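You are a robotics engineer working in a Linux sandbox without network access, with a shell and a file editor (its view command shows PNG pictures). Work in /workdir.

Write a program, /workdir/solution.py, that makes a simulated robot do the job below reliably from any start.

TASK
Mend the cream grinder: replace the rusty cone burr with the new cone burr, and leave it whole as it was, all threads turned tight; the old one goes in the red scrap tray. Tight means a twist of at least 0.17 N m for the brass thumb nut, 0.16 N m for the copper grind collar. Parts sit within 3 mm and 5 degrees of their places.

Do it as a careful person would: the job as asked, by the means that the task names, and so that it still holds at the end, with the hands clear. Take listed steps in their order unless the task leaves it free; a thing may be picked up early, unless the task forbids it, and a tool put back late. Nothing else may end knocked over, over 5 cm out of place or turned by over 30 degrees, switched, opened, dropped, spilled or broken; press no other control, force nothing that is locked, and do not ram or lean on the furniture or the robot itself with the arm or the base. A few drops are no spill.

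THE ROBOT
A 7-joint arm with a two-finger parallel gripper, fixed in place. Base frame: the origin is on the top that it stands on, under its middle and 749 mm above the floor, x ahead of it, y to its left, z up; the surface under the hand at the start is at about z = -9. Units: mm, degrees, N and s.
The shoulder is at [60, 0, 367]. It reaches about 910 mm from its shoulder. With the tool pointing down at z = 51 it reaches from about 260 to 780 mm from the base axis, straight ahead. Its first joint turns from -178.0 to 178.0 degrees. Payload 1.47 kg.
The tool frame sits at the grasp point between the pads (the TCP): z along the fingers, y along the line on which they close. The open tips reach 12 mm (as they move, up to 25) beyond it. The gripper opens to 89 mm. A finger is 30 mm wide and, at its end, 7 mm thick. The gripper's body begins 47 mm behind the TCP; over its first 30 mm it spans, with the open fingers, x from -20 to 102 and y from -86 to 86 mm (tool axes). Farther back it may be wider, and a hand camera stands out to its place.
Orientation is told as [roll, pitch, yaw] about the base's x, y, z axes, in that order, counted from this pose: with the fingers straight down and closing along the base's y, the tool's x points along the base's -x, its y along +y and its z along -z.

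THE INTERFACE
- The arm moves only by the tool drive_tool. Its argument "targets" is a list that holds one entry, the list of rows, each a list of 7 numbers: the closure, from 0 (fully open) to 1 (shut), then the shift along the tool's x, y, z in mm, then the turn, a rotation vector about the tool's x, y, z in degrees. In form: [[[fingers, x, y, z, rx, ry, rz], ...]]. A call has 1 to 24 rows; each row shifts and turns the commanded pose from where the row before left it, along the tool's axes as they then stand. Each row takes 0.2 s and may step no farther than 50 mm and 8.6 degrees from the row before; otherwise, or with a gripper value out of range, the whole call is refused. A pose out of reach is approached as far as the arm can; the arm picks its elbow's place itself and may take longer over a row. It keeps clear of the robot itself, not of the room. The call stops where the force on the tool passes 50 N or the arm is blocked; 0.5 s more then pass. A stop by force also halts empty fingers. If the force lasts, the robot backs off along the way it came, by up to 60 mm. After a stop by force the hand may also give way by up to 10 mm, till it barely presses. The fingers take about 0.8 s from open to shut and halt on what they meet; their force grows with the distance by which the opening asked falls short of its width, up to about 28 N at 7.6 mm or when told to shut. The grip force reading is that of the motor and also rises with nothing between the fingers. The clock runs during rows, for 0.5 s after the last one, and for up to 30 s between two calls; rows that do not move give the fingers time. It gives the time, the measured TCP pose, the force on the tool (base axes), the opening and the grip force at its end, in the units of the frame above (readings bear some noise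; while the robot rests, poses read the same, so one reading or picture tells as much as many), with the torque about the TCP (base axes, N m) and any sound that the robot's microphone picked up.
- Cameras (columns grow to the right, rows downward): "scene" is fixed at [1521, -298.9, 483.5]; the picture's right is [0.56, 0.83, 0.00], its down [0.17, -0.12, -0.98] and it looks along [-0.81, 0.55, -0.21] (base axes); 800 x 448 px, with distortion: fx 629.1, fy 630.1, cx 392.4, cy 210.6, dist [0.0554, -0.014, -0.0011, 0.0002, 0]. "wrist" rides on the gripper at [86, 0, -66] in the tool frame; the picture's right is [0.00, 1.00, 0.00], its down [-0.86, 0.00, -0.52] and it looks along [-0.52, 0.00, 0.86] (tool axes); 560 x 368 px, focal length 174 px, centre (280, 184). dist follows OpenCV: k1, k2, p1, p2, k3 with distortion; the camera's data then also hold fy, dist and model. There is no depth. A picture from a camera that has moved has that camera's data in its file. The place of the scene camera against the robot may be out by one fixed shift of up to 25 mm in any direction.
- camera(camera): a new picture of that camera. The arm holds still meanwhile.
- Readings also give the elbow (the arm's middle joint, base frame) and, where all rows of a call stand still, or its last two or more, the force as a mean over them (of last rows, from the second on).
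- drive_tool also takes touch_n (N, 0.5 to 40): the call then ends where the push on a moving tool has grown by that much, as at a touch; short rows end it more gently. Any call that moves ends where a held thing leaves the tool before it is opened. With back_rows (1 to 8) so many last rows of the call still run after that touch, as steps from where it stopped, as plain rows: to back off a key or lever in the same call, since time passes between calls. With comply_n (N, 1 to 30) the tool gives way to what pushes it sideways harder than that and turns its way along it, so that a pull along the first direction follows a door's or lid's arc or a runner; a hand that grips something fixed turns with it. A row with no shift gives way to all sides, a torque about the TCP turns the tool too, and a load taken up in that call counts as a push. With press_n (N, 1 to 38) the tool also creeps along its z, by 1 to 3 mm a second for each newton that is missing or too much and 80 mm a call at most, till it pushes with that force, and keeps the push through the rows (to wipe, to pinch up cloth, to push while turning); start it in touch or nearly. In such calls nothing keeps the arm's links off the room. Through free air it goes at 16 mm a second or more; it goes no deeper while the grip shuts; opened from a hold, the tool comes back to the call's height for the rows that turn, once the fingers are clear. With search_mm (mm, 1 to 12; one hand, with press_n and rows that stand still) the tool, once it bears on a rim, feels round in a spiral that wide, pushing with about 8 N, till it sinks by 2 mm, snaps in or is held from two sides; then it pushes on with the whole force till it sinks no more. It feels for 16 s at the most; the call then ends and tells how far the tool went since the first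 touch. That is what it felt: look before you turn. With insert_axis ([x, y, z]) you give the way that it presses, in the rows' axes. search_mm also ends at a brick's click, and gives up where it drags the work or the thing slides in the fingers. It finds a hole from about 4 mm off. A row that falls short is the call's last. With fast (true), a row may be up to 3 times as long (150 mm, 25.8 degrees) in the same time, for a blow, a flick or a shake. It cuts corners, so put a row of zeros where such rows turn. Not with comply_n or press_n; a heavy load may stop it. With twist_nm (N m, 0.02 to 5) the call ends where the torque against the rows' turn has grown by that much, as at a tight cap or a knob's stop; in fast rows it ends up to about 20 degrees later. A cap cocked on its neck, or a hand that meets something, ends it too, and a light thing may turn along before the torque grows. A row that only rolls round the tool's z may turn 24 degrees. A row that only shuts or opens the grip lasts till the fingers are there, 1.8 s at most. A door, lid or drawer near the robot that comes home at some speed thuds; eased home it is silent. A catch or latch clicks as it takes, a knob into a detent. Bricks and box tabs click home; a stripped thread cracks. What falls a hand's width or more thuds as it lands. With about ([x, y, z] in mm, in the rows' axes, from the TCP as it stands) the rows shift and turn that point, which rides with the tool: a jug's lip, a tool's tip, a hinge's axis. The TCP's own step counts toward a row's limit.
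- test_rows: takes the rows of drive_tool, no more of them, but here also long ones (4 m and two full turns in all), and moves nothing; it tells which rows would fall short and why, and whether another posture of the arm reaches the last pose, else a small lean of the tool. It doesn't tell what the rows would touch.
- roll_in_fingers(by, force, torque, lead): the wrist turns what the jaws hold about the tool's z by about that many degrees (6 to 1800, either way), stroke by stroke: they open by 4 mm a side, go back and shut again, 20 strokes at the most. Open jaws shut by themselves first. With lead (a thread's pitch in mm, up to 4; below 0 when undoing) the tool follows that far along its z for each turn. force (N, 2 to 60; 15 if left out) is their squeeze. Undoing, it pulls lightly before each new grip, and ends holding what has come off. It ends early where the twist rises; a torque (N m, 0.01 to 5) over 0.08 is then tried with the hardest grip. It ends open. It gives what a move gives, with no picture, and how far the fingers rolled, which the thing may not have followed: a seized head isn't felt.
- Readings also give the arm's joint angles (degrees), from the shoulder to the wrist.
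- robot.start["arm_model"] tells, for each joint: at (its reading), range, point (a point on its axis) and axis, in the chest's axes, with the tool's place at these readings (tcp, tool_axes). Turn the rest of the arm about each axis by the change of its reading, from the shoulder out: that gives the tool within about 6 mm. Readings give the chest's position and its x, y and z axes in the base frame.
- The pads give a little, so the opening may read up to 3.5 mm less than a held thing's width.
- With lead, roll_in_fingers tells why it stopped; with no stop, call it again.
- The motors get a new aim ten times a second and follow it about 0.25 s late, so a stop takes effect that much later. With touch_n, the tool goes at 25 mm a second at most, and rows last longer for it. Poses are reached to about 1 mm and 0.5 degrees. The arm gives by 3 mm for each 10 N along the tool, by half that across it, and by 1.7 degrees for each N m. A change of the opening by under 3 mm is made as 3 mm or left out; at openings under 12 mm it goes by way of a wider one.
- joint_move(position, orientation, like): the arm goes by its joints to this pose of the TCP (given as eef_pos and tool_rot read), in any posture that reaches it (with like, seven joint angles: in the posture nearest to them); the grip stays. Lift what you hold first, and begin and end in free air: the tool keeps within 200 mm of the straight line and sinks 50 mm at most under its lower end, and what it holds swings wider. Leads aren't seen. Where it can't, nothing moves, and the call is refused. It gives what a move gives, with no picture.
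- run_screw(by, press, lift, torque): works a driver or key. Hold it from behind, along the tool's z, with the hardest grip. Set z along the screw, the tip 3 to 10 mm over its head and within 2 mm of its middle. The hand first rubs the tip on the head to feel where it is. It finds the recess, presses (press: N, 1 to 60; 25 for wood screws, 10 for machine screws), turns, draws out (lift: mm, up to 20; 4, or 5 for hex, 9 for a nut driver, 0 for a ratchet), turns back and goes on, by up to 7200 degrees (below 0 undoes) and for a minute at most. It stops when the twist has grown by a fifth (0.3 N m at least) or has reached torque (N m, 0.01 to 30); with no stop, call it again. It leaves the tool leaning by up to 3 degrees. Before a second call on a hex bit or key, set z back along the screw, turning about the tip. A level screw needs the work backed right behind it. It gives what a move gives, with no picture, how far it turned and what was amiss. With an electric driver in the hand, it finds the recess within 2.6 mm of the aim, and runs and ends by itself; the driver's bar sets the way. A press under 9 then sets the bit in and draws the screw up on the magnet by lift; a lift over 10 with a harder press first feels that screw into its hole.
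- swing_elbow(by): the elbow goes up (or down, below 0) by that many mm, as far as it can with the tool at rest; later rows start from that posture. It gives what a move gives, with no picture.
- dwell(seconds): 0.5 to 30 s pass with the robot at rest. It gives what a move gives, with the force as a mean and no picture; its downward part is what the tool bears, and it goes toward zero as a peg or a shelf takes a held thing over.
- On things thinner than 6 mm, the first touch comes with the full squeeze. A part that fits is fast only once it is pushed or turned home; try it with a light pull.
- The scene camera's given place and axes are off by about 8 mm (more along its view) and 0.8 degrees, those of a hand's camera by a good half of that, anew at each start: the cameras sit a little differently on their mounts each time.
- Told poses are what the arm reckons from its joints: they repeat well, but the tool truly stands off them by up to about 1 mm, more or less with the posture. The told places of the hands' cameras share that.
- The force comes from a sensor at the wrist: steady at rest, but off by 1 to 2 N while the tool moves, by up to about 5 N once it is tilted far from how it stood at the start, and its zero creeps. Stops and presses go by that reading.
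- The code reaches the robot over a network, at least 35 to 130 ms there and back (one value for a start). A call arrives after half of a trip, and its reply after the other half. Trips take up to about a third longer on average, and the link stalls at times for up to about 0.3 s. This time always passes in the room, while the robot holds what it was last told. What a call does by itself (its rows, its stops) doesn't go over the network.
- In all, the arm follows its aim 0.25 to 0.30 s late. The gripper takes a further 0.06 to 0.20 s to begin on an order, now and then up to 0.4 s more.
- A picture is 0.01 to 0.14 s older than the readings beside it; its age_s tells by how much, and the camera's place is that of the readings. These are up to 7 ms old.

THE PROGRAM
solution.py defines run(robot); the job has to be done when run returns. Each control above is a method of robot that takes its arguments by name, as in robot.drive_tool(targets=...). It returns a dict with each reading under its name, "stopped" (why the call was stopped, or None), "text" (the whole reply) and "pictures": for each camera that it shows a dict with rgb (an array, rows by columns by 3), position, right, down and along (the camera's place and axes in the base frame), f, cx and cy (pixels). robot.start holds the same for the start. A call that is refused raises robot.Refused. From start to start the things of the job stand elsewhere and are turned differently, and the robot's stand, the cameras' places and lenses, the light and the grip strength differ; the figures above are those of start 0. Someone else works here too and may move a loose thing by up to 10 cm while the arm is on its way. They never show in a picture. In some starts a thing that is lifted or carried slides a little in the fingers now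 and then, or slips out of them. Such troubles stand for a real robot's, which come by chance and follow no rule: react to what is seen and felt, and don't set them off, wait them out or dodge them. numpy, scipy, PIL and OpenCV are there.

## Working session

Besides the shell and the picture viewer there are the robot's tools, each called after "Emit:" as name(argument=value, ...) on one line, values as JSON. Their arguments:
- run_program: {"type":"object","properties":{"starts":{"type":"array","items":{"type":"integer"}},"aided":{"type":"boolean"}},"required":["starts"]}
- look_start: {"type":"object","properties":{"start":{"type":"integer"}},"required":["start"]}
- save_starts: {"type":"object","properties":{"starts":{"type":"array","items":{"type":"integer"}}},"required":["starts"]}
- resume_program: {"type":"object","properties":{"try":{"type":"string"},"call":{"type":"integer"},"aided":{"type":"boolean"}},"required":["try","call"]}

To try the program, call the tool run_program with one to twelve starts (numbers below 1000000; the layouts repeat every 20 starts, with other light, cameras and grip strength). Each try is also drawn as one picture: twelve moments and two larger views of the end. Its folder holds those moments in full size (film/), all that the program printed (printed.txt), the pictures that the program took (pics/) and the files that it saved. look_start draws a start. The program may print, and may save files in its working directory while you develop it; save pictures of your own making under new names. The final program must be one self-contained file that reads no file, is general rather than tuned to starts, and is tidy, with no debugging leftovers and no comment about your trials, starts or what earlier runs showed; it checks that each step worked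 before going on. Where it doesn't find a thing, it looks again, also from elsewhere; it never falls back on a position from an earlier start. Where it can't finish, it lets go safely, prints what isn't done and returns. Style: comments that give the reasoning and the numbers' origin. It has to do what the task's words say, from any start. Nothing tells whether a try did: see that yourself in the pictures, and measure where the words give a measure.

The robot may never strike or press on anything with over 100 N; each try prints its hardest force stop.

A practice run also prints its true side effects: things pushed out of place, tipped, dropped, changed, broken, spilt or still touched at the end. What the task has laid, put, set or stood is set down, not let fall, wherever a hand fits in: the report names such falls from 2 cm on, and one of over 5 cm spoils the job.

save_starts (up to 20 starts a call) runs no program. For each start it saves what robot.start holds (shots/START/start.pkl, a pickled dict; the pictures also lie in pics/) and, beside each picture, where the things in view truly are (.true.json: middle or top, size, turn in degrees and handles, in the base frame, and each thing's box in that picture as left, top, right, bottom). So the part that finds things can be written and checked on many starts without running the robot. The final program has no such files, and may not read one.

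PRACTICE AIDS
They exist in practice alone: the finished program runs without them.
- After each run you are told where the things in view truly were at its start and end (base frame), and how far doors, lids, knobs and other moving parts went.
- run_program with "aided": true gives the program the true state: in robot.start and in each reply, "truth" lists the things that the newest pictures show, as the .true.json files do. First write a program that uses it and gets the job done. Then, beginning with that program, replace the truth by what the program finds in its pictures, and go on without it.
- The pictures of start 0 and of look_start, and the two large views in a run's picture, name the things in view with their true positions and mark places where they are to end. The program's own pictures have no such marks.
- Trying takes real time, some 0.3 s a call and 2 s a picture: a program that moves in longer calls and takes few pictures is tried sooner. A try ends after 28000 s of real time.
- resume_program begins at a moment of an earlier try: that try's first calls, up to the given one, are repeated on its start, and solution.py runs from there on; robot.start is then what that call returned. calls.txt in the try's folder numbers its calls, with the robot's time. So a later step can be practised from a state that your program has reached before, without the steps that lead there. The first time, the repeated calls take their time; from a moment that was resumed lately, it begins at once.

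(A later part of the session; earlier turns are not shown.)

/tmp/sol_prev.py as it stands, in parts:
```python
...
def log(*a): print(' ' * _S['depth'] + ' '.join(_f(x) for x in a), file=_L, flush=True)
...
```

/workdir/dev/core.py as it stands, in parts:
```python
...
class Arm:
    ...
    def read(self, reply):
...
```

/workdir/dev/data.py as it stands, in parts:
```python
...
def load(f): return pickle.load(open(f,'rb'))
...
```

View /workdir/runs/081_start205/film.png

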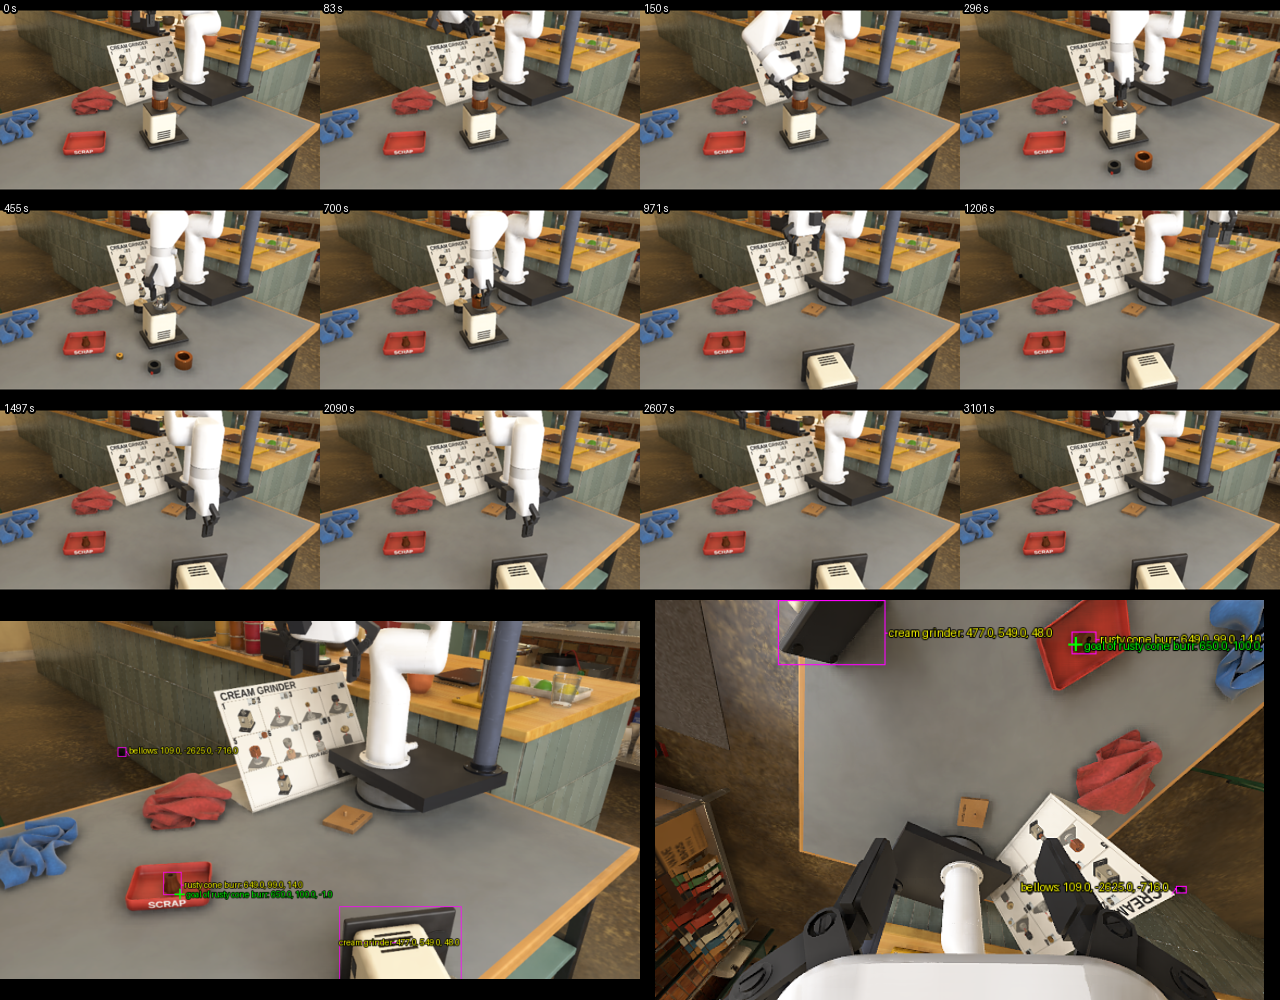

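```bash
cd /workdir; cp solution.py dev/final_081.py; ls runs/081_start205/pics | head -8; ls runs/081_start205/pics | wc -l; cat runs/081_start205/pics/$(ls runs/081_start205/pics | grep json | sed -n 5p); echo; sed -n 325,385p runs/081_start205/calls.txt | awk '{printf "%s:%s:%s ", $1,$2,substr($4,1,3)}'; echo; awk 'NF>4' runs/081_start205/calls.txt | head
```

```text
000_scene.json
000_scene.png
000_wrist.json
000_wrist.png
002_wrist.json
002_wrist.png
005_wrist.json
005_wrist.png
568
{"position": [401.9, 127.9, 462.8], "right": [-0.9994, -0.034, -0.0026], "down": [-0.0304, 0.8562, 0.5158], "along": [-0.0153, 0.5155, -0.8568], "f": 173.7, "cx": 280.0, "cy": 184.0, "age_s": 0.02}
325:668.9:dri 326:670.1:dri 327:670.9:dri 328:678.0:dri 329:679.7:dri 330:681.5:dri 331:684.9:dri 332:686.7:dri 333:695.0:dri 334:696.8:dri 335:700.1:dri 336:701.9:dri 337:711.4:dri 338:713.4:dri 339:716.8:dri 340:718.6:dri 341:724.9:dri 342:726.5:dri 343:728.4:dri 344:730.2:dri 345:731.2:dri 346:732.3:dri 347:733.3:dri 348:734.4:dri 349:736.2:dri 350:737.6:dri 351:737.8:cam 352:740.5:dri 353:743.5:joi 354:743.6:tes 355:745.9:dri 356:746.0:cam 357:750.7:dri 358:752.2:dri 359:754.2:dri 360:755.6:dri 361:755.7:cam 362:756.1:tes 363:760.7:dri 364:760.8:cam 365:763.1:dri 366:764.8:dri 367:768.7:dri 368:770.5:dri 369:772.6:dri 370:772.8:cam 371:775.5:dri 372:777.0:joi 373:777.0:tes 374:778.3:dri 375:778.4:cam 376:778.7:tes 377:782.5:dri 378:782.6:cam 379:782.9:tes 380:786.8:dri 381:786.9:cam 382:787.6:tes 383:788.6:dri 384:788.7:cam 385:789.0:tes 
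```

```bash
cd /workdir; cat > dev/mont.py <<'E'
import sys, glob, json, re, cv2, numpy as np
def pics(run):
    calls=[l.split() for l in open(f'/workdir/runs/{run}/calls.txt')]
    cams=[(int(c[0]),float(c[1])) for c in calls if c[3]=='camera']
    files=sorted(glob.glob(f'/workdir/runs/{run}/pics/*_wrist.png'),key=lambda f:int(re.findall(r'(\d+)_wrist',f)[0]))[1:]
    return list(zip(cams,files))
if __name__=='__main__':
    run,a,n=sys.argv[1],int(sys.argv[2]),int(sys.argv[3])
    P=[x for x in pics(run) if x[0][0]>=a][:n]
    ims=[]
    for (c,t),f in P:
        im=cv2.imread(f); j=json.load(open(f[:-4]+'.json'))
        cv2.putText(im,f'#{c} {t:.0f}s',(5,18),0,0.6,(0,255,255),2); ims.append(im); print(c,t,f[-14:],j['position'],j['along'])
    while len(ims)%3: ims.append(0*ims[0])
    cv2.imwrite('/workdir/dev/m.png',np.vstack([np.hstack(ims[i:i+3]) for i in range(0,len(ims),3)]))
E
python3 dev/mont.py 081_start205 351 6
```

```text
351 737.8 /396_wrist.png [456.5, 274.1, 287.2] [-0.3352, -0.3931, -0.8562]
356 746.0 /401_wrist.png [390.5, 28.1, 238.5] [-0.0947, 0.3092, -0.9462]
361 755.7 /406_wrist.png [390.9, 28.3, 162.0] [-0.0945, 0.3078, -0.9468]
364 760.8 /409_wrist.png [546.3, 195.5, 347.4] [-0.1131, 0.3014, -0.9467]
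370 772.8 /415_wrist.png [407.2, 193.1, 414.2] [-0.1158, 0.3013, -0.9465]
375 778.4 /421_wrist.png [342.3, 248.4, 381.6] [0.4328, -0.2864, -0.8549]
```

View /workdir/dev/m.png

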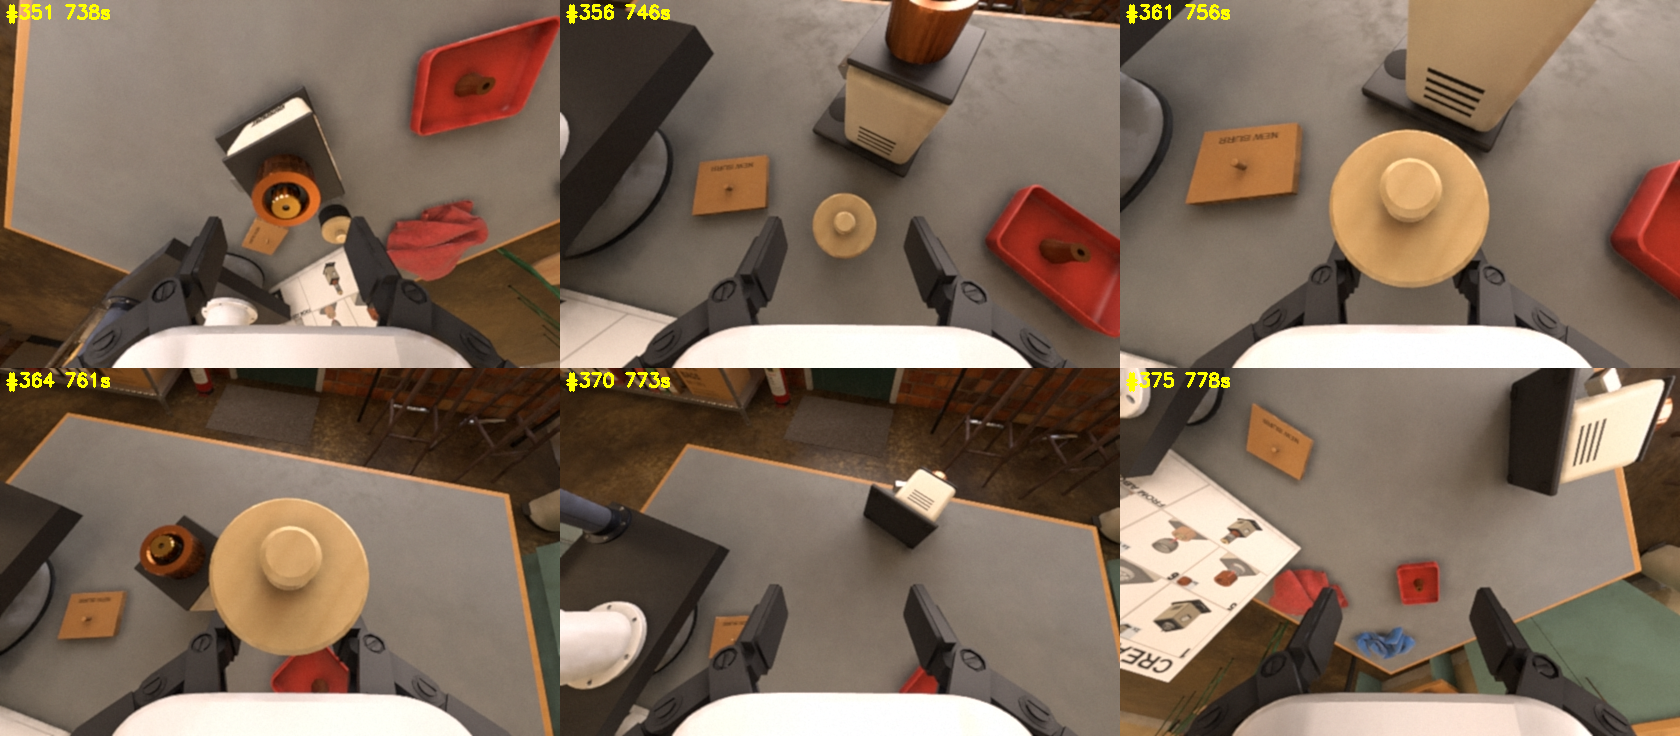

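```bash
cd /workdir; n=$(grep -n '>insert pile' runs/070_start74/log.txt | head -1 | cut -d: -f1); sed -n "$((n-8)),$((n+22))p" runs/070_start74/log.txt | cut -c1-230; echo; ls runs/072_start74 | head; cat runs/072_start74/printed.txt | cut -c1-250| head -20; cat dev/x_rel.py; wc -l runs/072_start74/calls.txt; tail -3 runs/072_start74/calls.txt
```

```text
  #369 pic 45 take_loose
  =fit_upright -> (P([380.5 -20.8 0.3] t0.0@0), 0.61) 
  >grip pile P([380.5 -20.8 0.3] t0.0@0)
   #370 t756 20r d[-74.0 0.6 62.5] rz0 touch_n=6 | [375.3 -40.6 37.4] H(76.3 l48.8,-11.8) F [0.3 0.3 -0.2] T0.05 o83.1    
   #371 t757 4r d[-3.4 0.3 3.7] rz0 touch_n=5 | [375.4 -39.7 33.2] H(76.3 l48.8,-11.8) F [0.4 0.6 -0.4] T0.03 o83.1    
    #372 t759 4r d[0.0 0.0 0.0] rz0 | [375.3 -39.9 33.3] H(76.3 l48.8,-11.8) F [0.4 0.6 -0.2] T0.04 o57.7    
   =shut_on P([-12.8 0.0 36.1] t129.8@-0) None 27.70
 #373 t760 3r d[19.2 -0.0 -16.1] rz0 | [374.8 -39.2 57.9] H(76.3 l48.5,-11.8) F [0.1 0.4 -1.5] T0.02 o57.7  true[379.0, -21.0, 47.0] tilt0  
 >insert pile
  >offer pile
   #375 t765 21r d[21.9 25.6 -262.7] rz18 | [312.6 -215.8 244.8] H(47.8 l36.8,-33.6) F [0.2 0.5 -1.6] T-0.03 o57.7  true[326.0, -202.0, 234.0] tilt0  q[-59, -2, -9, 142, 45, 73, -142]
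   #376 pic 46 offer
   =sight_held P([-12.8 0.0 36.1] t129.8@-0) 1.25 27.80
    =fit_upright -> (P([454.2 -250.9 142.2] t0.0@0), 0.50) 
   =sight_grinder True [456.2 -251.4 0.2] 210.92
   #377 t768 7r d[32.8 130.1 39.1] rz0 | [444.6 -265.3 244.5] H(47.9 l36.9,-33.5) F [0.0 0.3 -1.5] T-0.03 o57.7  true[457.0, -251.0, 234.0] tilt0  
  #378 t769 5r d[-16.6 0.0 13.9] rz0 touch_n=4.00 | [444.2 -265.6 222.3] H(47.8 l36.8,-33.6) F [0.4 0.4 -1.5] T-0.01 o57.7  true[457.0, -251.0, 212.0] tilt0  
  #379 t772 20r d[-24.2 -0.7 19.2] rz0 touch_n=3.00 | [444.1 -265.5 206.5] H(47.8 l36.8,-33.5) F [0.0 0.3 -1.4] T-0.03 o57.7 row 12: touch true[457.0, -251.0, 196.0] tilt0  
  #380 pic 47 insert
  =sight_held P([-12.8 0.0 36.1] t129.8@-0) 1.00 27.80
  >coax pile 0
   #381 t774 4r d[0.0 0.0 0.0] rz0 press_n=5 insert_axis=(-0.77, 0.00, 0.64) | [444.1 -265.3 203.6] H(47.8 l36.8,-33.6) F [-0.5 0.5 -0.0] T-0.03 o57.7  true[457.0, -251.0, 193.0] tilt0  
   #382 t775 1r d[1.1 -0.0 -1.0] rz0 | [443.9 -265.4 205.3] H(47.8 l36.8,-33.6) F [-0.2 0.2 -1.5] T-0.02 o57.7  true[457.0, -251.0, 195.0] tilt0  
   #383 t776 24r d[-29.2 -0.6 23.1] rz0 touch_n=3.00 | [444.0 -265.3 201.4] H(47.9 l36.9,-33.5) F [0.1 0.4 -0.1] T0.00 o57.7 row 5: touch true[457.0, -251.0, 191.0] tilt0  
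  #384 pic 48 insert
  =sight_held P([-12.8 0.0 36.1] t129.8@-0) 0.50 27.40
 #385 t778 4r d[0.0 0.0 0.0] rz0 | [443.9 -265.3 201.4] H(47.9 l36.9,-33.5) F [0.2 0.2 -0.2] T-0.02 o81.9  heard: thud, thud, thud, thud   
 #386 t780 7r d[82.6 -0.0 -69.3] rz0 | [443.8 -264.7 309.3] H(47.8 l36.8,-33.5) F [0.4 0.3 -0.3] T0.00 o81.9  heard: thud   
 #387 pic 49 fit
  =fit_upright -> (P([452.3 -252.4 142.2] t0.0@0), 0.27) 
 =sight_grinder False [456.2 -251.4 0.2] 210.92

calls.txt
film
film.png
pics
printed.txt
solution.py
start 776.2 [443.9, -265.5, 201.5] [0.0, 0.3, 0.0] [0.04, 0.01, -0.01] 57.7 [([457.0, -251.0, 191.0], 0), ([457.0, -251.0, 226.0], 0), ([457.0, -251.0, 255.0], 0), ([446.0, -235.0, 91.0], 0)] []
open 778.1 [443.8, -265.5, 201.4] [0.3, 0.3, -0.5] [0.01, 0.01, 0.0] 81.9 [([457.0, -251.0, 191.0], 0), ([457.0, -251.0, 226.0], 0), ([457.0, -251.0, 255.0], 0), ([446.0, -235.0, 91.0], 0)] []

def run(robot):
    def show(o,tag):
        t={x['name']:x for x in o.get('truth',[]) if 'centre' in x}
        print(tag,o['eef_pos'],o['ft_force'],o['opening'],o['gripper_force'],o['stopped'],[(n[:7],t[n]['centre'],t[n]['tilt'],t[n]['yaw'],t[n]['size']) for n in ('bellows','dosing hopper') if n in t],'thud' in o['text'])
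    show(robot.start,'start')
    for op in (56.6,60,64,70,82):
        show(robot.drive_tool(targets=[[[1-op/89,0,0,0,0,0,0]]*2]),op)
385 runs/072_start74/calls.txt
383 776.2 s drive_tool
384 776.2 s camera
385 778.1 s drive_tool
```

View /workdir/runs/081_start204/film.png

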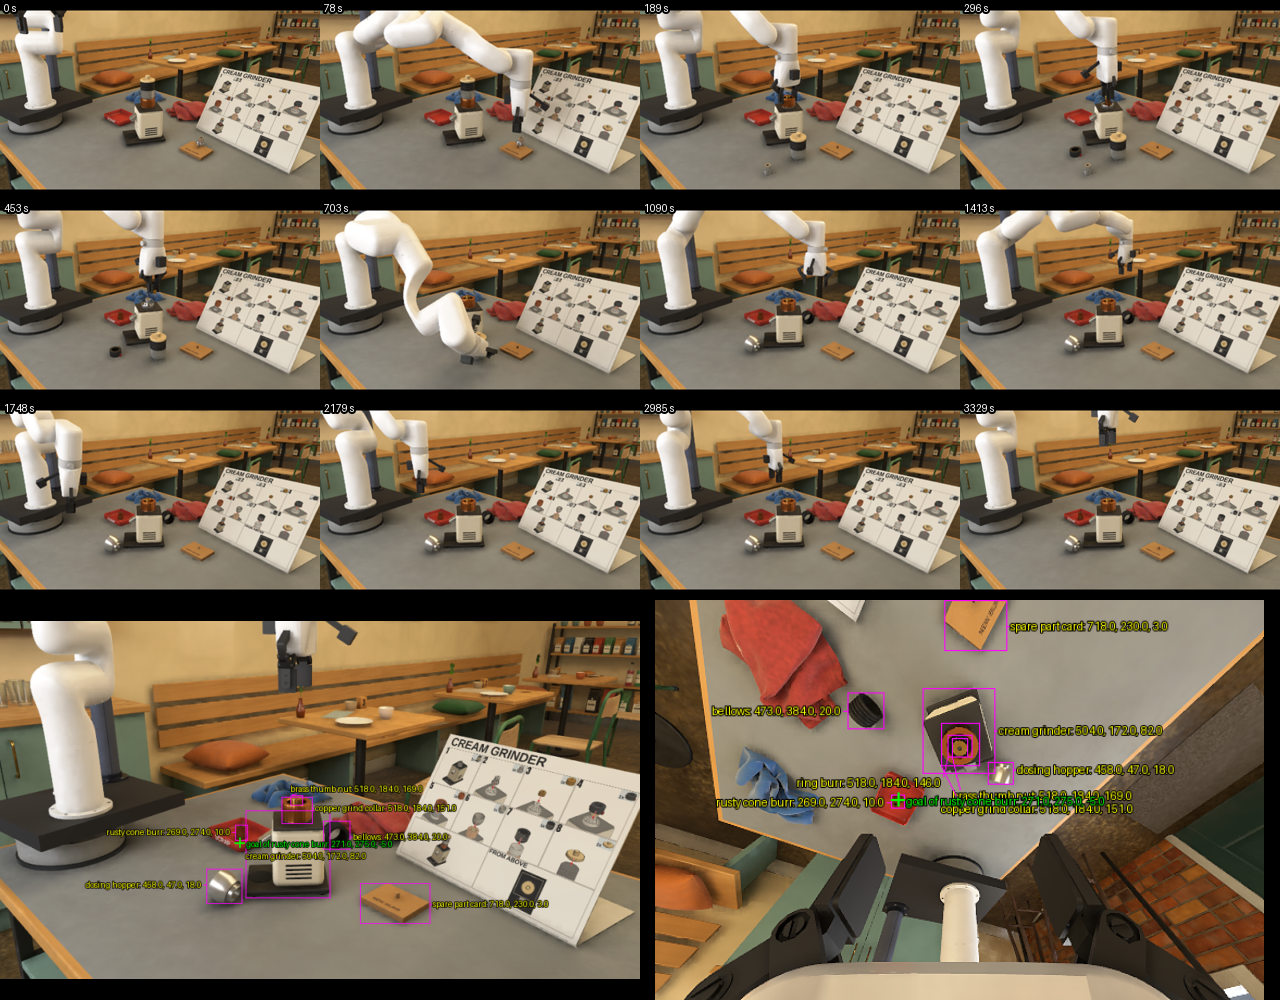

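```bash
cd /workdir; awk '$2>690 && $2<760 {printf "%s:%s:%s ", $1,$2,substr($4,1,3)}' runs/081_start204/calls.txt; echo; a=$(awk '$2>695 {print $1; exit}' runs/081_start204/calls.txt); python3 dev/mont.py 081_start204 $a 6
```

```text
345:692.6:dri 346:695.6:joi 347:695.6:tes 348:698.0:dri 349:698.1:cam 350:702.8:dri 351:704.2:dri 352:706.1:dri 353:707.4:dri 354:707.5:cam 355:707.9:tes 356:713.3:dri 357:714.1:dri 358:714.2:cam 359:716.4:dri 360:718.0:dri 361:721.1:dri 362:721.2:cam 363:723.0:dri 364:724.4:dri 365:725.5:dri 366:726.9:dri 367:729.3:dri 368:730.6:dri 369:733.5:dri 370:734.8:joi 371:734.9:tes 372:736.2:dri 373:736.3:cam 374:736.5:tes 375:741.8:dri 376:741.8:cam 377:742.0:tes 378:747.2:dri 379:747.3:cam 380:749.4:dri 381:751.4:joi 382:751.5:tes 383:752.8:dri 384:752.9:cam 385:753.1:tes 386:756.9:dri 387:757.0:cam 388:757.2:tes 
349 698.1 /392_wrist.png [628.7, 95.2, 234.0] [-0.1165, 0.3017, -0.9463]
354 707.5 /398_wrist.png [628.2, 95.2, 157.7] [-0.1176, 0.3008, -0.9465]
358 714.2 /402_wrist.png [387.6, 112.3, 343.1] [-0.0905, 0.3097, -0.9465]
362 721.2 /406_wrist.png [499.6, 195.5, 306.1] [-0.0905, 0.3097, -0.9466]
373 736.3 /417_wrist.png [439.5, 255.4, 413.3] [0.4008, -0.3268, -0.8559]
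376 741.8 /421_wrist.png [452.5, 188.9, 361.0] [0.0755, 0.0388, -0.9964]
```

View /workdir/dev/m.png

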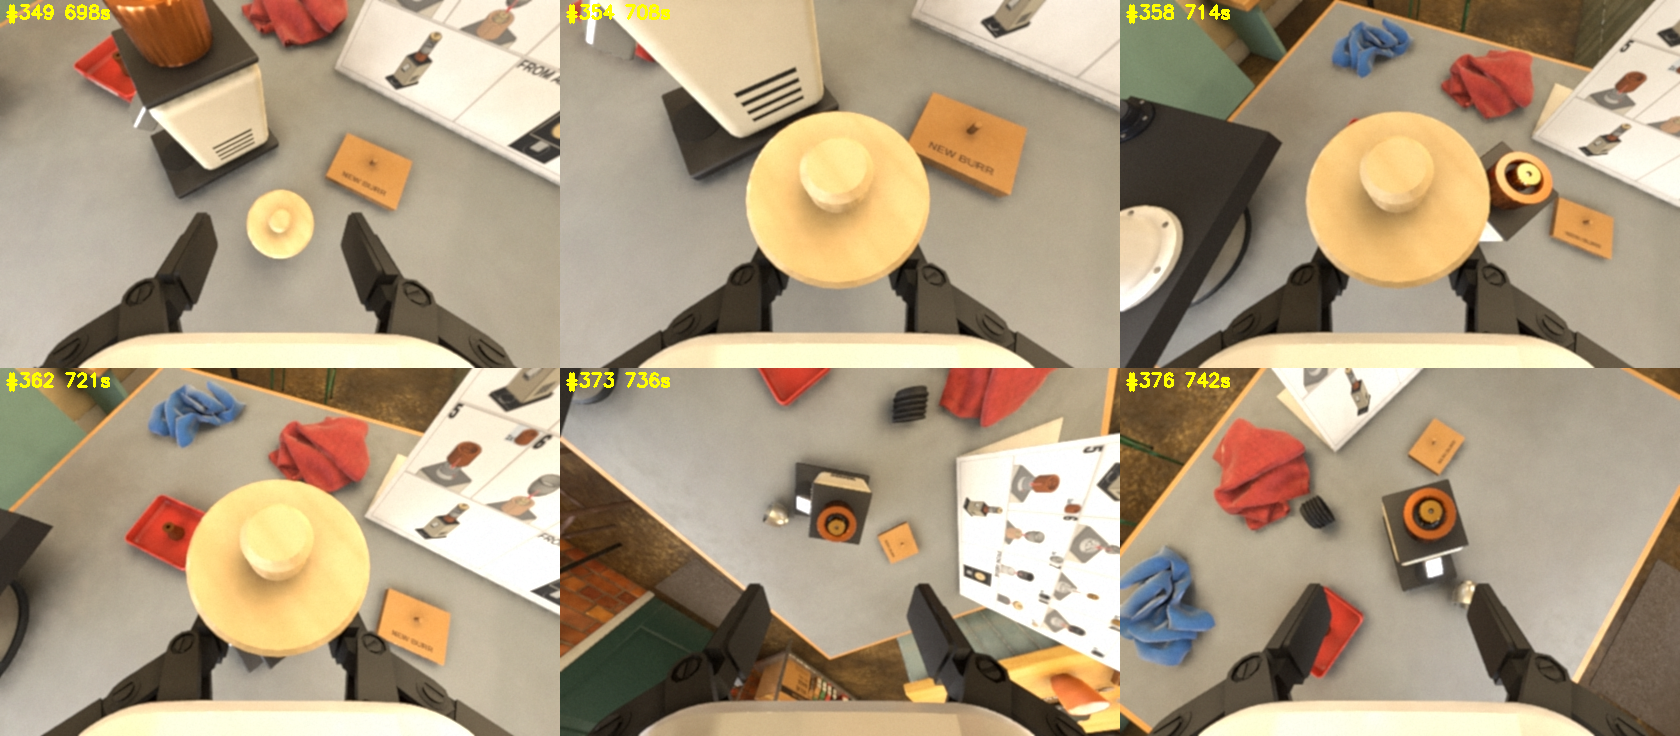

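```bash
cd /workdir/dev; python3 - <<'E'
import glob,re,pickle,numpy as np
rows=[]
for f in sorted(glob.glob('../runs/0[5-7]*/log.txt')):
    L=open(f).read().split('\n')
    for i,l in enumerate(L):
        if '>insert pile' in l:
            seg=[]
            for m in L[i:i+70]:
                seg.append(m)
                if 'pic' in m and m.rstrip().endswith('fit'): break
            co=sum('>coax' in m for m in seg)
            t=[m for m in seg if 'touch_n=3' in m]
            if not t: continue
            g=lambda m:(re.findall(r'F \[(.*?)\]',m)[0],re.findall(r'true\[(.*?)\]',m))
            rows.append((f.split('/')[2],co,g(t[0])[0],g(t[-1])[0],any('thud' in m for m in seg)))
print(len(rows),sum(r[1]>0 for r in rows))
F=np.array([[float(x) for x in r[3].split()] for r in rows]); print(np.round(np.percentile(np.hypot(F[:,0],F[:,1]),[10,50,90,100]),1),np.round(np.percentile(F[:,2],[0,10,50,90,100]),1))
for r in rows:
    if r[1] or r[4]: print(r)
for n in (48,49):
    P=pickle.load(open(glob.glob(f'../runs/070_start74/p0{n}_*')[0],'rb'))
    print([(k,v['centre'],v['yaw'],v['tilt']) for k,v in P['truth'].items() if any(w in k for w in ('hopper','bellows','collar','cream'))])
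E
python3 mont.py 081_start200 1 400 > /tmp/l200.txt; grep -n . /tmp/l200.txt | sed -n 26,44p | cut -c1-60; cat x_pile.py | head -40
```

```text
65 14
[0.3 0.7 1.9 2.2] [-3.2 -0.5  0.2  1.4  2.4]
('053_start79', 1, '0.8 0.2 -1.1', '0.7 -0.1 0.8', False)
('053_start93', 1, '-0.8 1.5 -0.7', '-0.1 0.5 1.3', False)
('054_start90', 1, '-1.0 -1.8 0.0', '-1.0 -1.2 1.7', False)
('059_start80', 1, '0.3 -0.5 -2.2', '0.3 0.0 -0.3', False)
('059_start86', 1, '0.3 0.7 -2.0', '0.4 -0.2 -0.4', False)
('059_start90', 1, '-0.8 -1.5 -0.5', '-0.6 -1.1 1.6', False)
('059_start96', 1, '2.1 1.3 1.0', '1.9 1.2 2.4', False)
('068_start5029', 1, '0.2 -0.2 -1.2', '0.5 0.2 1.0', False)
('068_start5074', 3, '-0.8 -1.2 -0.3', '-0.6 -1.2 0.2', False)
('070_start60', 2, '0.9 0.3 -0.3', '0.9 0.3 0.4', False)
('070_start74', 1, '0.0 0.3 -1.4', '0.1 0.4 -0.1', True)
('074_start72', 1, '-0.1 -0.1 -0.8', '-0.1 0.4 1.4', False)
('074_start79', 1, '1.0 -0.2 -1.2', '0.7 -0.2 0.3', False)
('075_start50', 1, '1.5 -0.9 -2.7', '2.0 -0.5 -2.3', False)
[('cream grinder', [446.0, -235.0, 91.0], -148.0, 0), ('dosing hopper', [457.0, -251.0, 191.0], -148.0, 0), ('bellows', [457.0, -251.0, 226.0], -148.0, 0), ('bellows lid', [457.0, -251.0, 255.0], -148.0, 0), ('copper grind collar', [456.0, -251.0, 160.0], -104.0, 0)]
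[('cream grinder', [439.0, -237.0, 91.0], -147.0, 0), ('dosing hopper', [449.0, -252.0, 191.0], -143.0, 0), ('bellows', [574.0, -1175.0, -711.0], 167.0, 90), ('bellows lid', [1415.0, 97.0, -722.0], -46.0, 141), ('copper grind collar', [450.0, -253.0, 160.0], -97.0, 0)]
26:133 300.9 /159_wrist.png [505.8, 332.9, 278.1] [-0.5076, 
27:140 314.1 /167_wrist.png [397.5, 505.6, 137.1] [-0.2876, 
28:150 329.1 /178_wrist.png [409.2, 231.3, 282.2] [0.0773, 0
29:195 428.2 /227_wrist.png [396.3, 171.6, 128.7] [-0.4614, 
30:204 438.8 /237_wrist.png [487.7, 371.8, 279.4] [-0.391, -
31:211 450.9 /244_wrist.png [141.6, 396.1, 233.8] [-0.107, -
32:220 464.3 /254_wrist.png [193.1, 352.8, 150.6] [-0.4221, 
33:223 468.5 /257_wrist.png [149.1, 463.9, 151.2] [-0.0966, 
34:226 472.7 /260_wrist.png [67.0, 378.2, 151.0] [0.4998, 0.
35:238 497.4 /273_wrist.png [357.4, 345.2, 354.4] [0.4719, -
36:241 501.6 /276_wrist.png [475.3, 362.3, 354.5] [-0.3925, 
37:244 505.8 /279_wrist.png [440.5, 246.9, 354.8] [-0.1416, 
38:247 507.5 /282_wrist.png [440.5, 246.9, 354.8] [-0.142, 0
39:250 511.7 /286_wrist.png [475.4, 362.7, 353.9] [-0.3893, 
40:253 515.8 /289_wrist.png [356.6, 345.5, 354.4] [0.4703, -
41:256 517.4 /292_wrist.png [356.8, 345.4, 343.9] [0.4699, -
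42:259 521.7 /295_wrist.png [475.0, 362.1, 343.4] [-0.3919, 
43:262 525.9 /298_wrist.png [441.0, 247.9, 344.5] [-0.1463, 
44:265 533.5 /301_wrist.png [401.1, 225.2, 307.3] [-0.0287, 

def _mend(self):
    self.survey()
    try:
        for i in range(8):
            self.take_off(PILE); self.fit(PILE)
    except Trouble as e:
        print(i, e); self.arm.drive([np.zeros(6)]*5); self.look(); self.robot.camera(camera='scene'); print(self.arm.p, self.arm.opening, [(k, v['centre'], v['tilt']) for k, v in _S['truth'].items() if k in ('bellows','bellows lid','dosing hopper')])
    return []
Mender.mend = _mend
```

```bash
cd /workdir/dev; python3 - <<'E'
import glob,re,pickle,numpy as np
rows=[]
V=lambda s:np.array([float(x) for x in re.split('[ ,]+',s.strip())])
for f in sorted(glob.glob('../runs/0[4-7]*/log.txt')):
    L=open(f).read().split('\n'); d=f[:-7]
    for i,l in enumerate(L):
        if '>insert pile' in l:
            seg=[]
            for m in L[i:i+70]:
                seg.append(m)
                if 'pic' in m and m.rstrip().endswith('fit'): break
            try:
                t=[m for m in seg if 'touch_n=3' in m]; pre=[m for m in seg if 'touch_n=4' in m][0]
                F=V(re.findall(r'F \[(.*?)\]',t[0])[0])-V(re.findall(r'F \[(.*?)\]',pre)[0])
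                h=float(re.findall(r'H\((.*?) ',t[0])[0]); c,s=np.cos(np.radians(h)),np.sin(np.radians(h))
                n=int(re.findall(r'pic (\d+)',seg[-1])[0]); T=pickle.load(open(glob.glob(d+f'p{n:03d}_*')[0],'rb'))['truth']
                off=np.mean([T[k]['centre'] for k in ('dosing hopper','bellows')],0)-T['copper grind collar']['centre']
                ax=V(re.findall(r'\[(.*?)\]',[m for m in seg if '=sight_grinder' in m][0])[0])
                p=V(re.findall(r'\| \[(.*?)\]',t[0])[0])
                az=np.degrees(np.arctan2(ax[1],ax[0]-60)); side=(h-az+180)%360-180; sg=np.sign(side)
                R=lambda v:(c*v[0]+s*v[1],sg*(c*v[1]-s*v[0]))
                rows.append([*R(F),*R(off),*R(ax-T['copper grind collar']['centre']),*R(p-ax),side,T['copper grind collar']['yaw']-T['dosing hopper']['yaw']])
            except Exception as e: pass
A=np.array(rows); print(len(A)); np.set_printoptions(precision=2,suppress=True)
print('F ahead,inward; off; axis err; tcp-axis'); print(A[:,:8].mean(0)); print(A[:,:8].std(0))
for sg in (1,-1): B=A[A[:,8]*sg>0]; print(sg,len(B),B[:,:8].mean(0))
print('lateral F>0.7:',(np.hypot(A[:,0],A[:,1])>0.7).mean())
E
grep -l '>insert pile' ../runs/*/log.txt | while read f; do echo $(grep -c '>insert pile' $f) $f; done | sort -rn | head -8; python3 mont.py 081_start200 20 12 | cut -c1-70
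```

```text
146
F ahead,inward; off; axis err; tcp-axis
[ -0.1    0.1   -1.95  -0.73   0.24   0.36 -23.11  -1.63]
[ 0.42  0.34 24.79 33.57  2.16  4.1  19.8  10.63]
1 140 [ -0.13   0.11  -2.02  -0.77   0.27   0.37 -23.24  -1.69]
-1 6 [  0.39  -0.08  -0.32   0.08  -0.39   0.17 -20.05  -0.2 ]
lateral F>0.7: 0.18493150684931506
8 ../runs/044_start76/log.txt
8 ../runs/044_start59/log.txt
8 ../runs/037_start7/log.txt
8 ../runs/037_start4/log.txt
8 ../runs/037_start16/log.txt
7 ../runs/035_start18/log.txt
6 ../runs/035_start12/log.txt
5 ../runs/034_start3/log.txt
20 35.8 /025_wrist.png [540.6, 460.0, 247.4] [0.4637, -0.2323, -0.855]
23 40.0 /029_wrist.png [660.2, 470.5, 247.2] [-0.4087, -0.3192, -0.855
26 44.2 /032_wrist.png [618.9, 358.3, 247.5] [-0.1179, 0.5041, -0.8556
29 76.0 /036_wrist.png [535.1, 378.5, 143.3] [-0.1733, 0.4875, -0.8558
32 80.8 /040_wrist.png [563.3, 494.9, 143.0] [-0.3695, -0.3643, -0.854
35 85.4 /043_wrist.png [446.0, 469.9, 143.1] [0.485, -0.1795, -0.8558]
50 120.6 /063_wrist.png [294.2, 367.9, 69.6] [-0.3238, -0.8545, -0.406
59 133.3 /074_wrist.png [191.6, 295.8, 247.2] [0.5081, -0.0964, -0.855
62 137.5 /078_wrist.png [303.1, 338.8, 246.5] [-0.3018, -0.4211, -0.85
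65 141.7 /081_wrist.png [295.7, 220.0, 247.1] [-0.256, 0.4509, -0.8551
68 174.1 /085_wrist.png [371.8, 220.8, 372.4] [0.1491, 0.6309, -0.7614
71 178.7 /088_wrist.png [498.0, 405.0, 367.3] [-0.5027, -0.4647, -0.72
```

View /workdir/runs/081_start200/film.png

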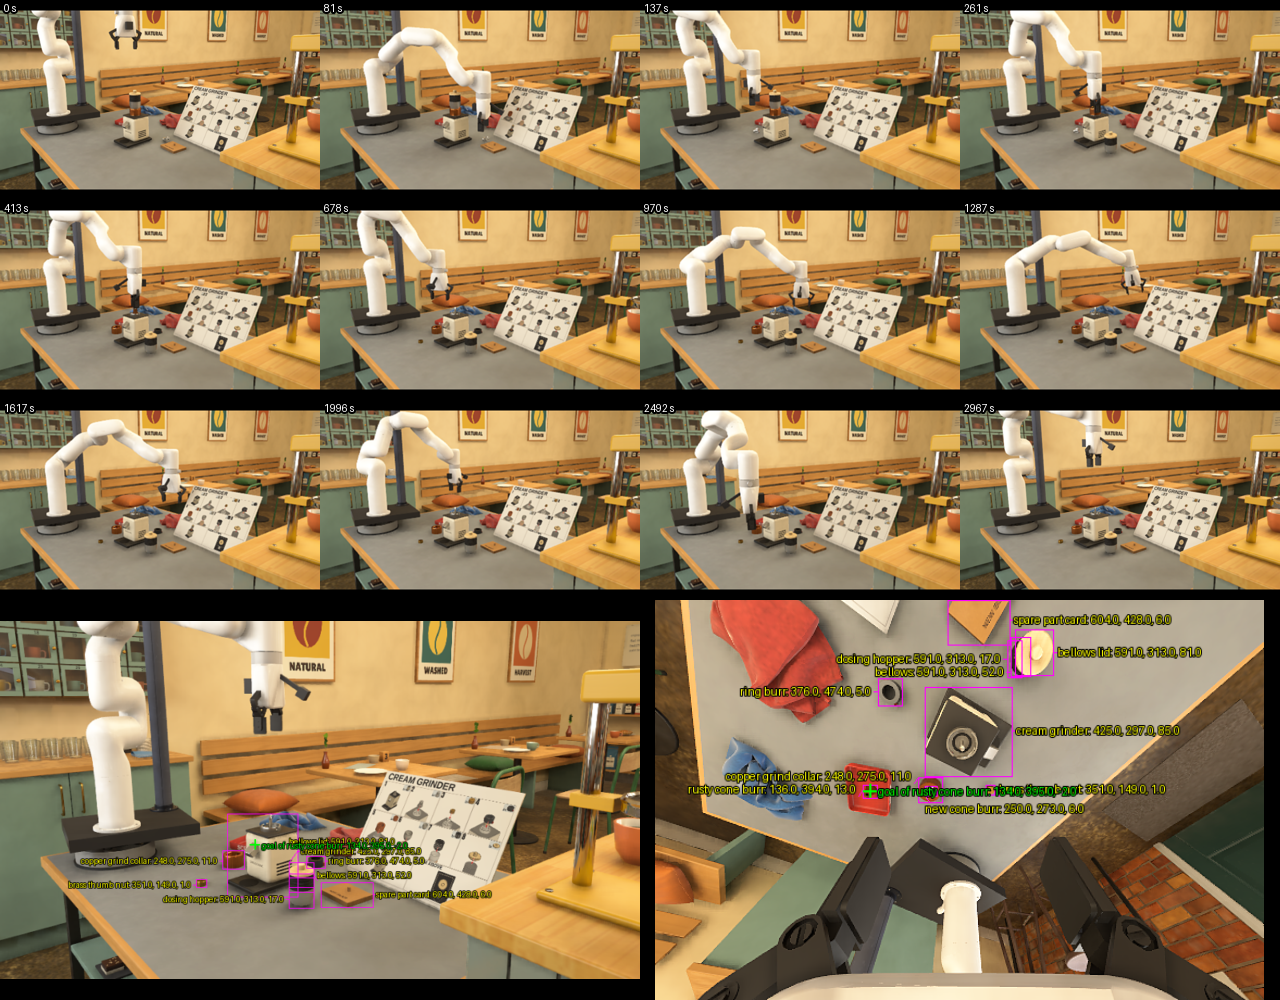

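```bash
cd /workdir; sed -n 35,100p runs/081_start200/calls.txt | awk '{printf "%s:%s:%s ", $1,$2,substr($4,1,3)}'; echo; python3 dev/mont.py 081_start200 35 12 | cut -c1-70; sed -n 20,25p /tmp/l200.txt | cut -c1-70
```

```text
35:85.4:cam 36:92.0:tes 37:97.5:dri 38:99.3:dri 39:100.7:dri 40:102.6:dri 41:103.9:dri 42:104.1:tes 43:107.1:dri 44:108.2:swi 45:108.2:tes 46:109.2:swi 47:109.6:tes 48:115.0:dri 49:120.5:dri 50:120.6:cam 51:120.8:tes 52:122.3:dri 53:124.0:dri 54:125.8:dri 55:127.7:dri 56:128.9:dri 57:129.1:tes 58:133.2:dri 59:133.3:cam 60:133.6:tes 61:137.4:dri 62:137.5:cam 63:137.8:tes 64:141.6:dri 65:141.7:cam 66:171.8:tes 67:174.0:dri 68:174.1:cam 69:174.4:tes 70:178.7:dri 71:178.7:cam 72:179.0:tes 73:182.8:dri 74:182.9:cam 75:194.5:dri 76:196.2:joi 77:196.3:tes 78:197.7:dri 79:197.8:cam 80:202.6:dri 81:204.0:dri 82:205.8:dri 83:207.6:dri 84:207.6:cam 85:208.2:tes 86:213.2:dri 87:213.3:cam 88:213.5:tes 89:216.8:dri 90:218.4:dri 91:220.2:dri 92:222.2:dri 93:224.2:dri 94:227.1:dri 95:232.7:joi 96:232.8:tes 97:234.6:dri 98:234.7:cam 99:236.7:dri 100:238.1:dri 
35 85.4 /043_wrist.png [446.0, 469.9, 143.1] [0.485, -0.1795, -0.8558]
50 120.6 /063_wrist.png [294.2, 367.9, 69.6] [-0.3238, -0.8545, -0.406
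59 133.3 /074_wrist.png [191.6, 295.8, 247.2] [0.5081, -0.0964, -0.855
62 137.5 /078_wrist.png [303.1, 338.8, 246.5] [-0.3018, -0.4211, -0.85
65 141.7 /081_wrist.png [295.7, 220.0, 247.1] [-0.256, 0.4509, -0.8551
68 174.1 /085_wrist.png [371.8, 220.8, 372.4] [0.1491, 0.6309, -0.7614
71 178.7 /088_wrist.png [498.0, 405.0, 367.3] [-0.5027, -0.4647, -0.72
74 182.9 /092_wrist.png [344.9, 352.0, 387.6] [0.4766, -0.1955, -0.857
79 197.8 /098_wrist.png [430.2, 302.9, 405.4] [-0.1679, 0.2768, -0.946
84 207.6 /104_wrist.png [431.2, 302.5, 346.4] [-0.1663, 0.2762, -0.946
87 213.3 /107_wrist.png [536.0, 178.0, 176.9] [-0.2104, 0.2446, -0.946
98 234.7 /120_wrist.png [407.8, 231.1, 273.6] [0.0808, 0.5107, -0.8559
74 182.9 /092_wrist.png [344.9, 352.0, 387.6] [0.4766, -0.1955, -0.857
79 197.8 /098_wrist.png [430.2, 302.9, 405.4] [-0.1679, 0.2768, -0.946
84 207.6 /104_wrist.png [431.2, 302.5, 346.4] [-0.1663, 0.2762, -0.946
87 213.3 /107_wrist.png [536.0, 178.0, 176.9] [-0.2104, 0.2446, -0.946
98 234.7 /120_wrist.png [407.8, 231.1, 273.6] [0.0808, 0.5107, -0.8559
123 287.6 /148_wrist.png [280.1, 307.4, 135.8] [-0.2973, -0.4224, -0.8
```

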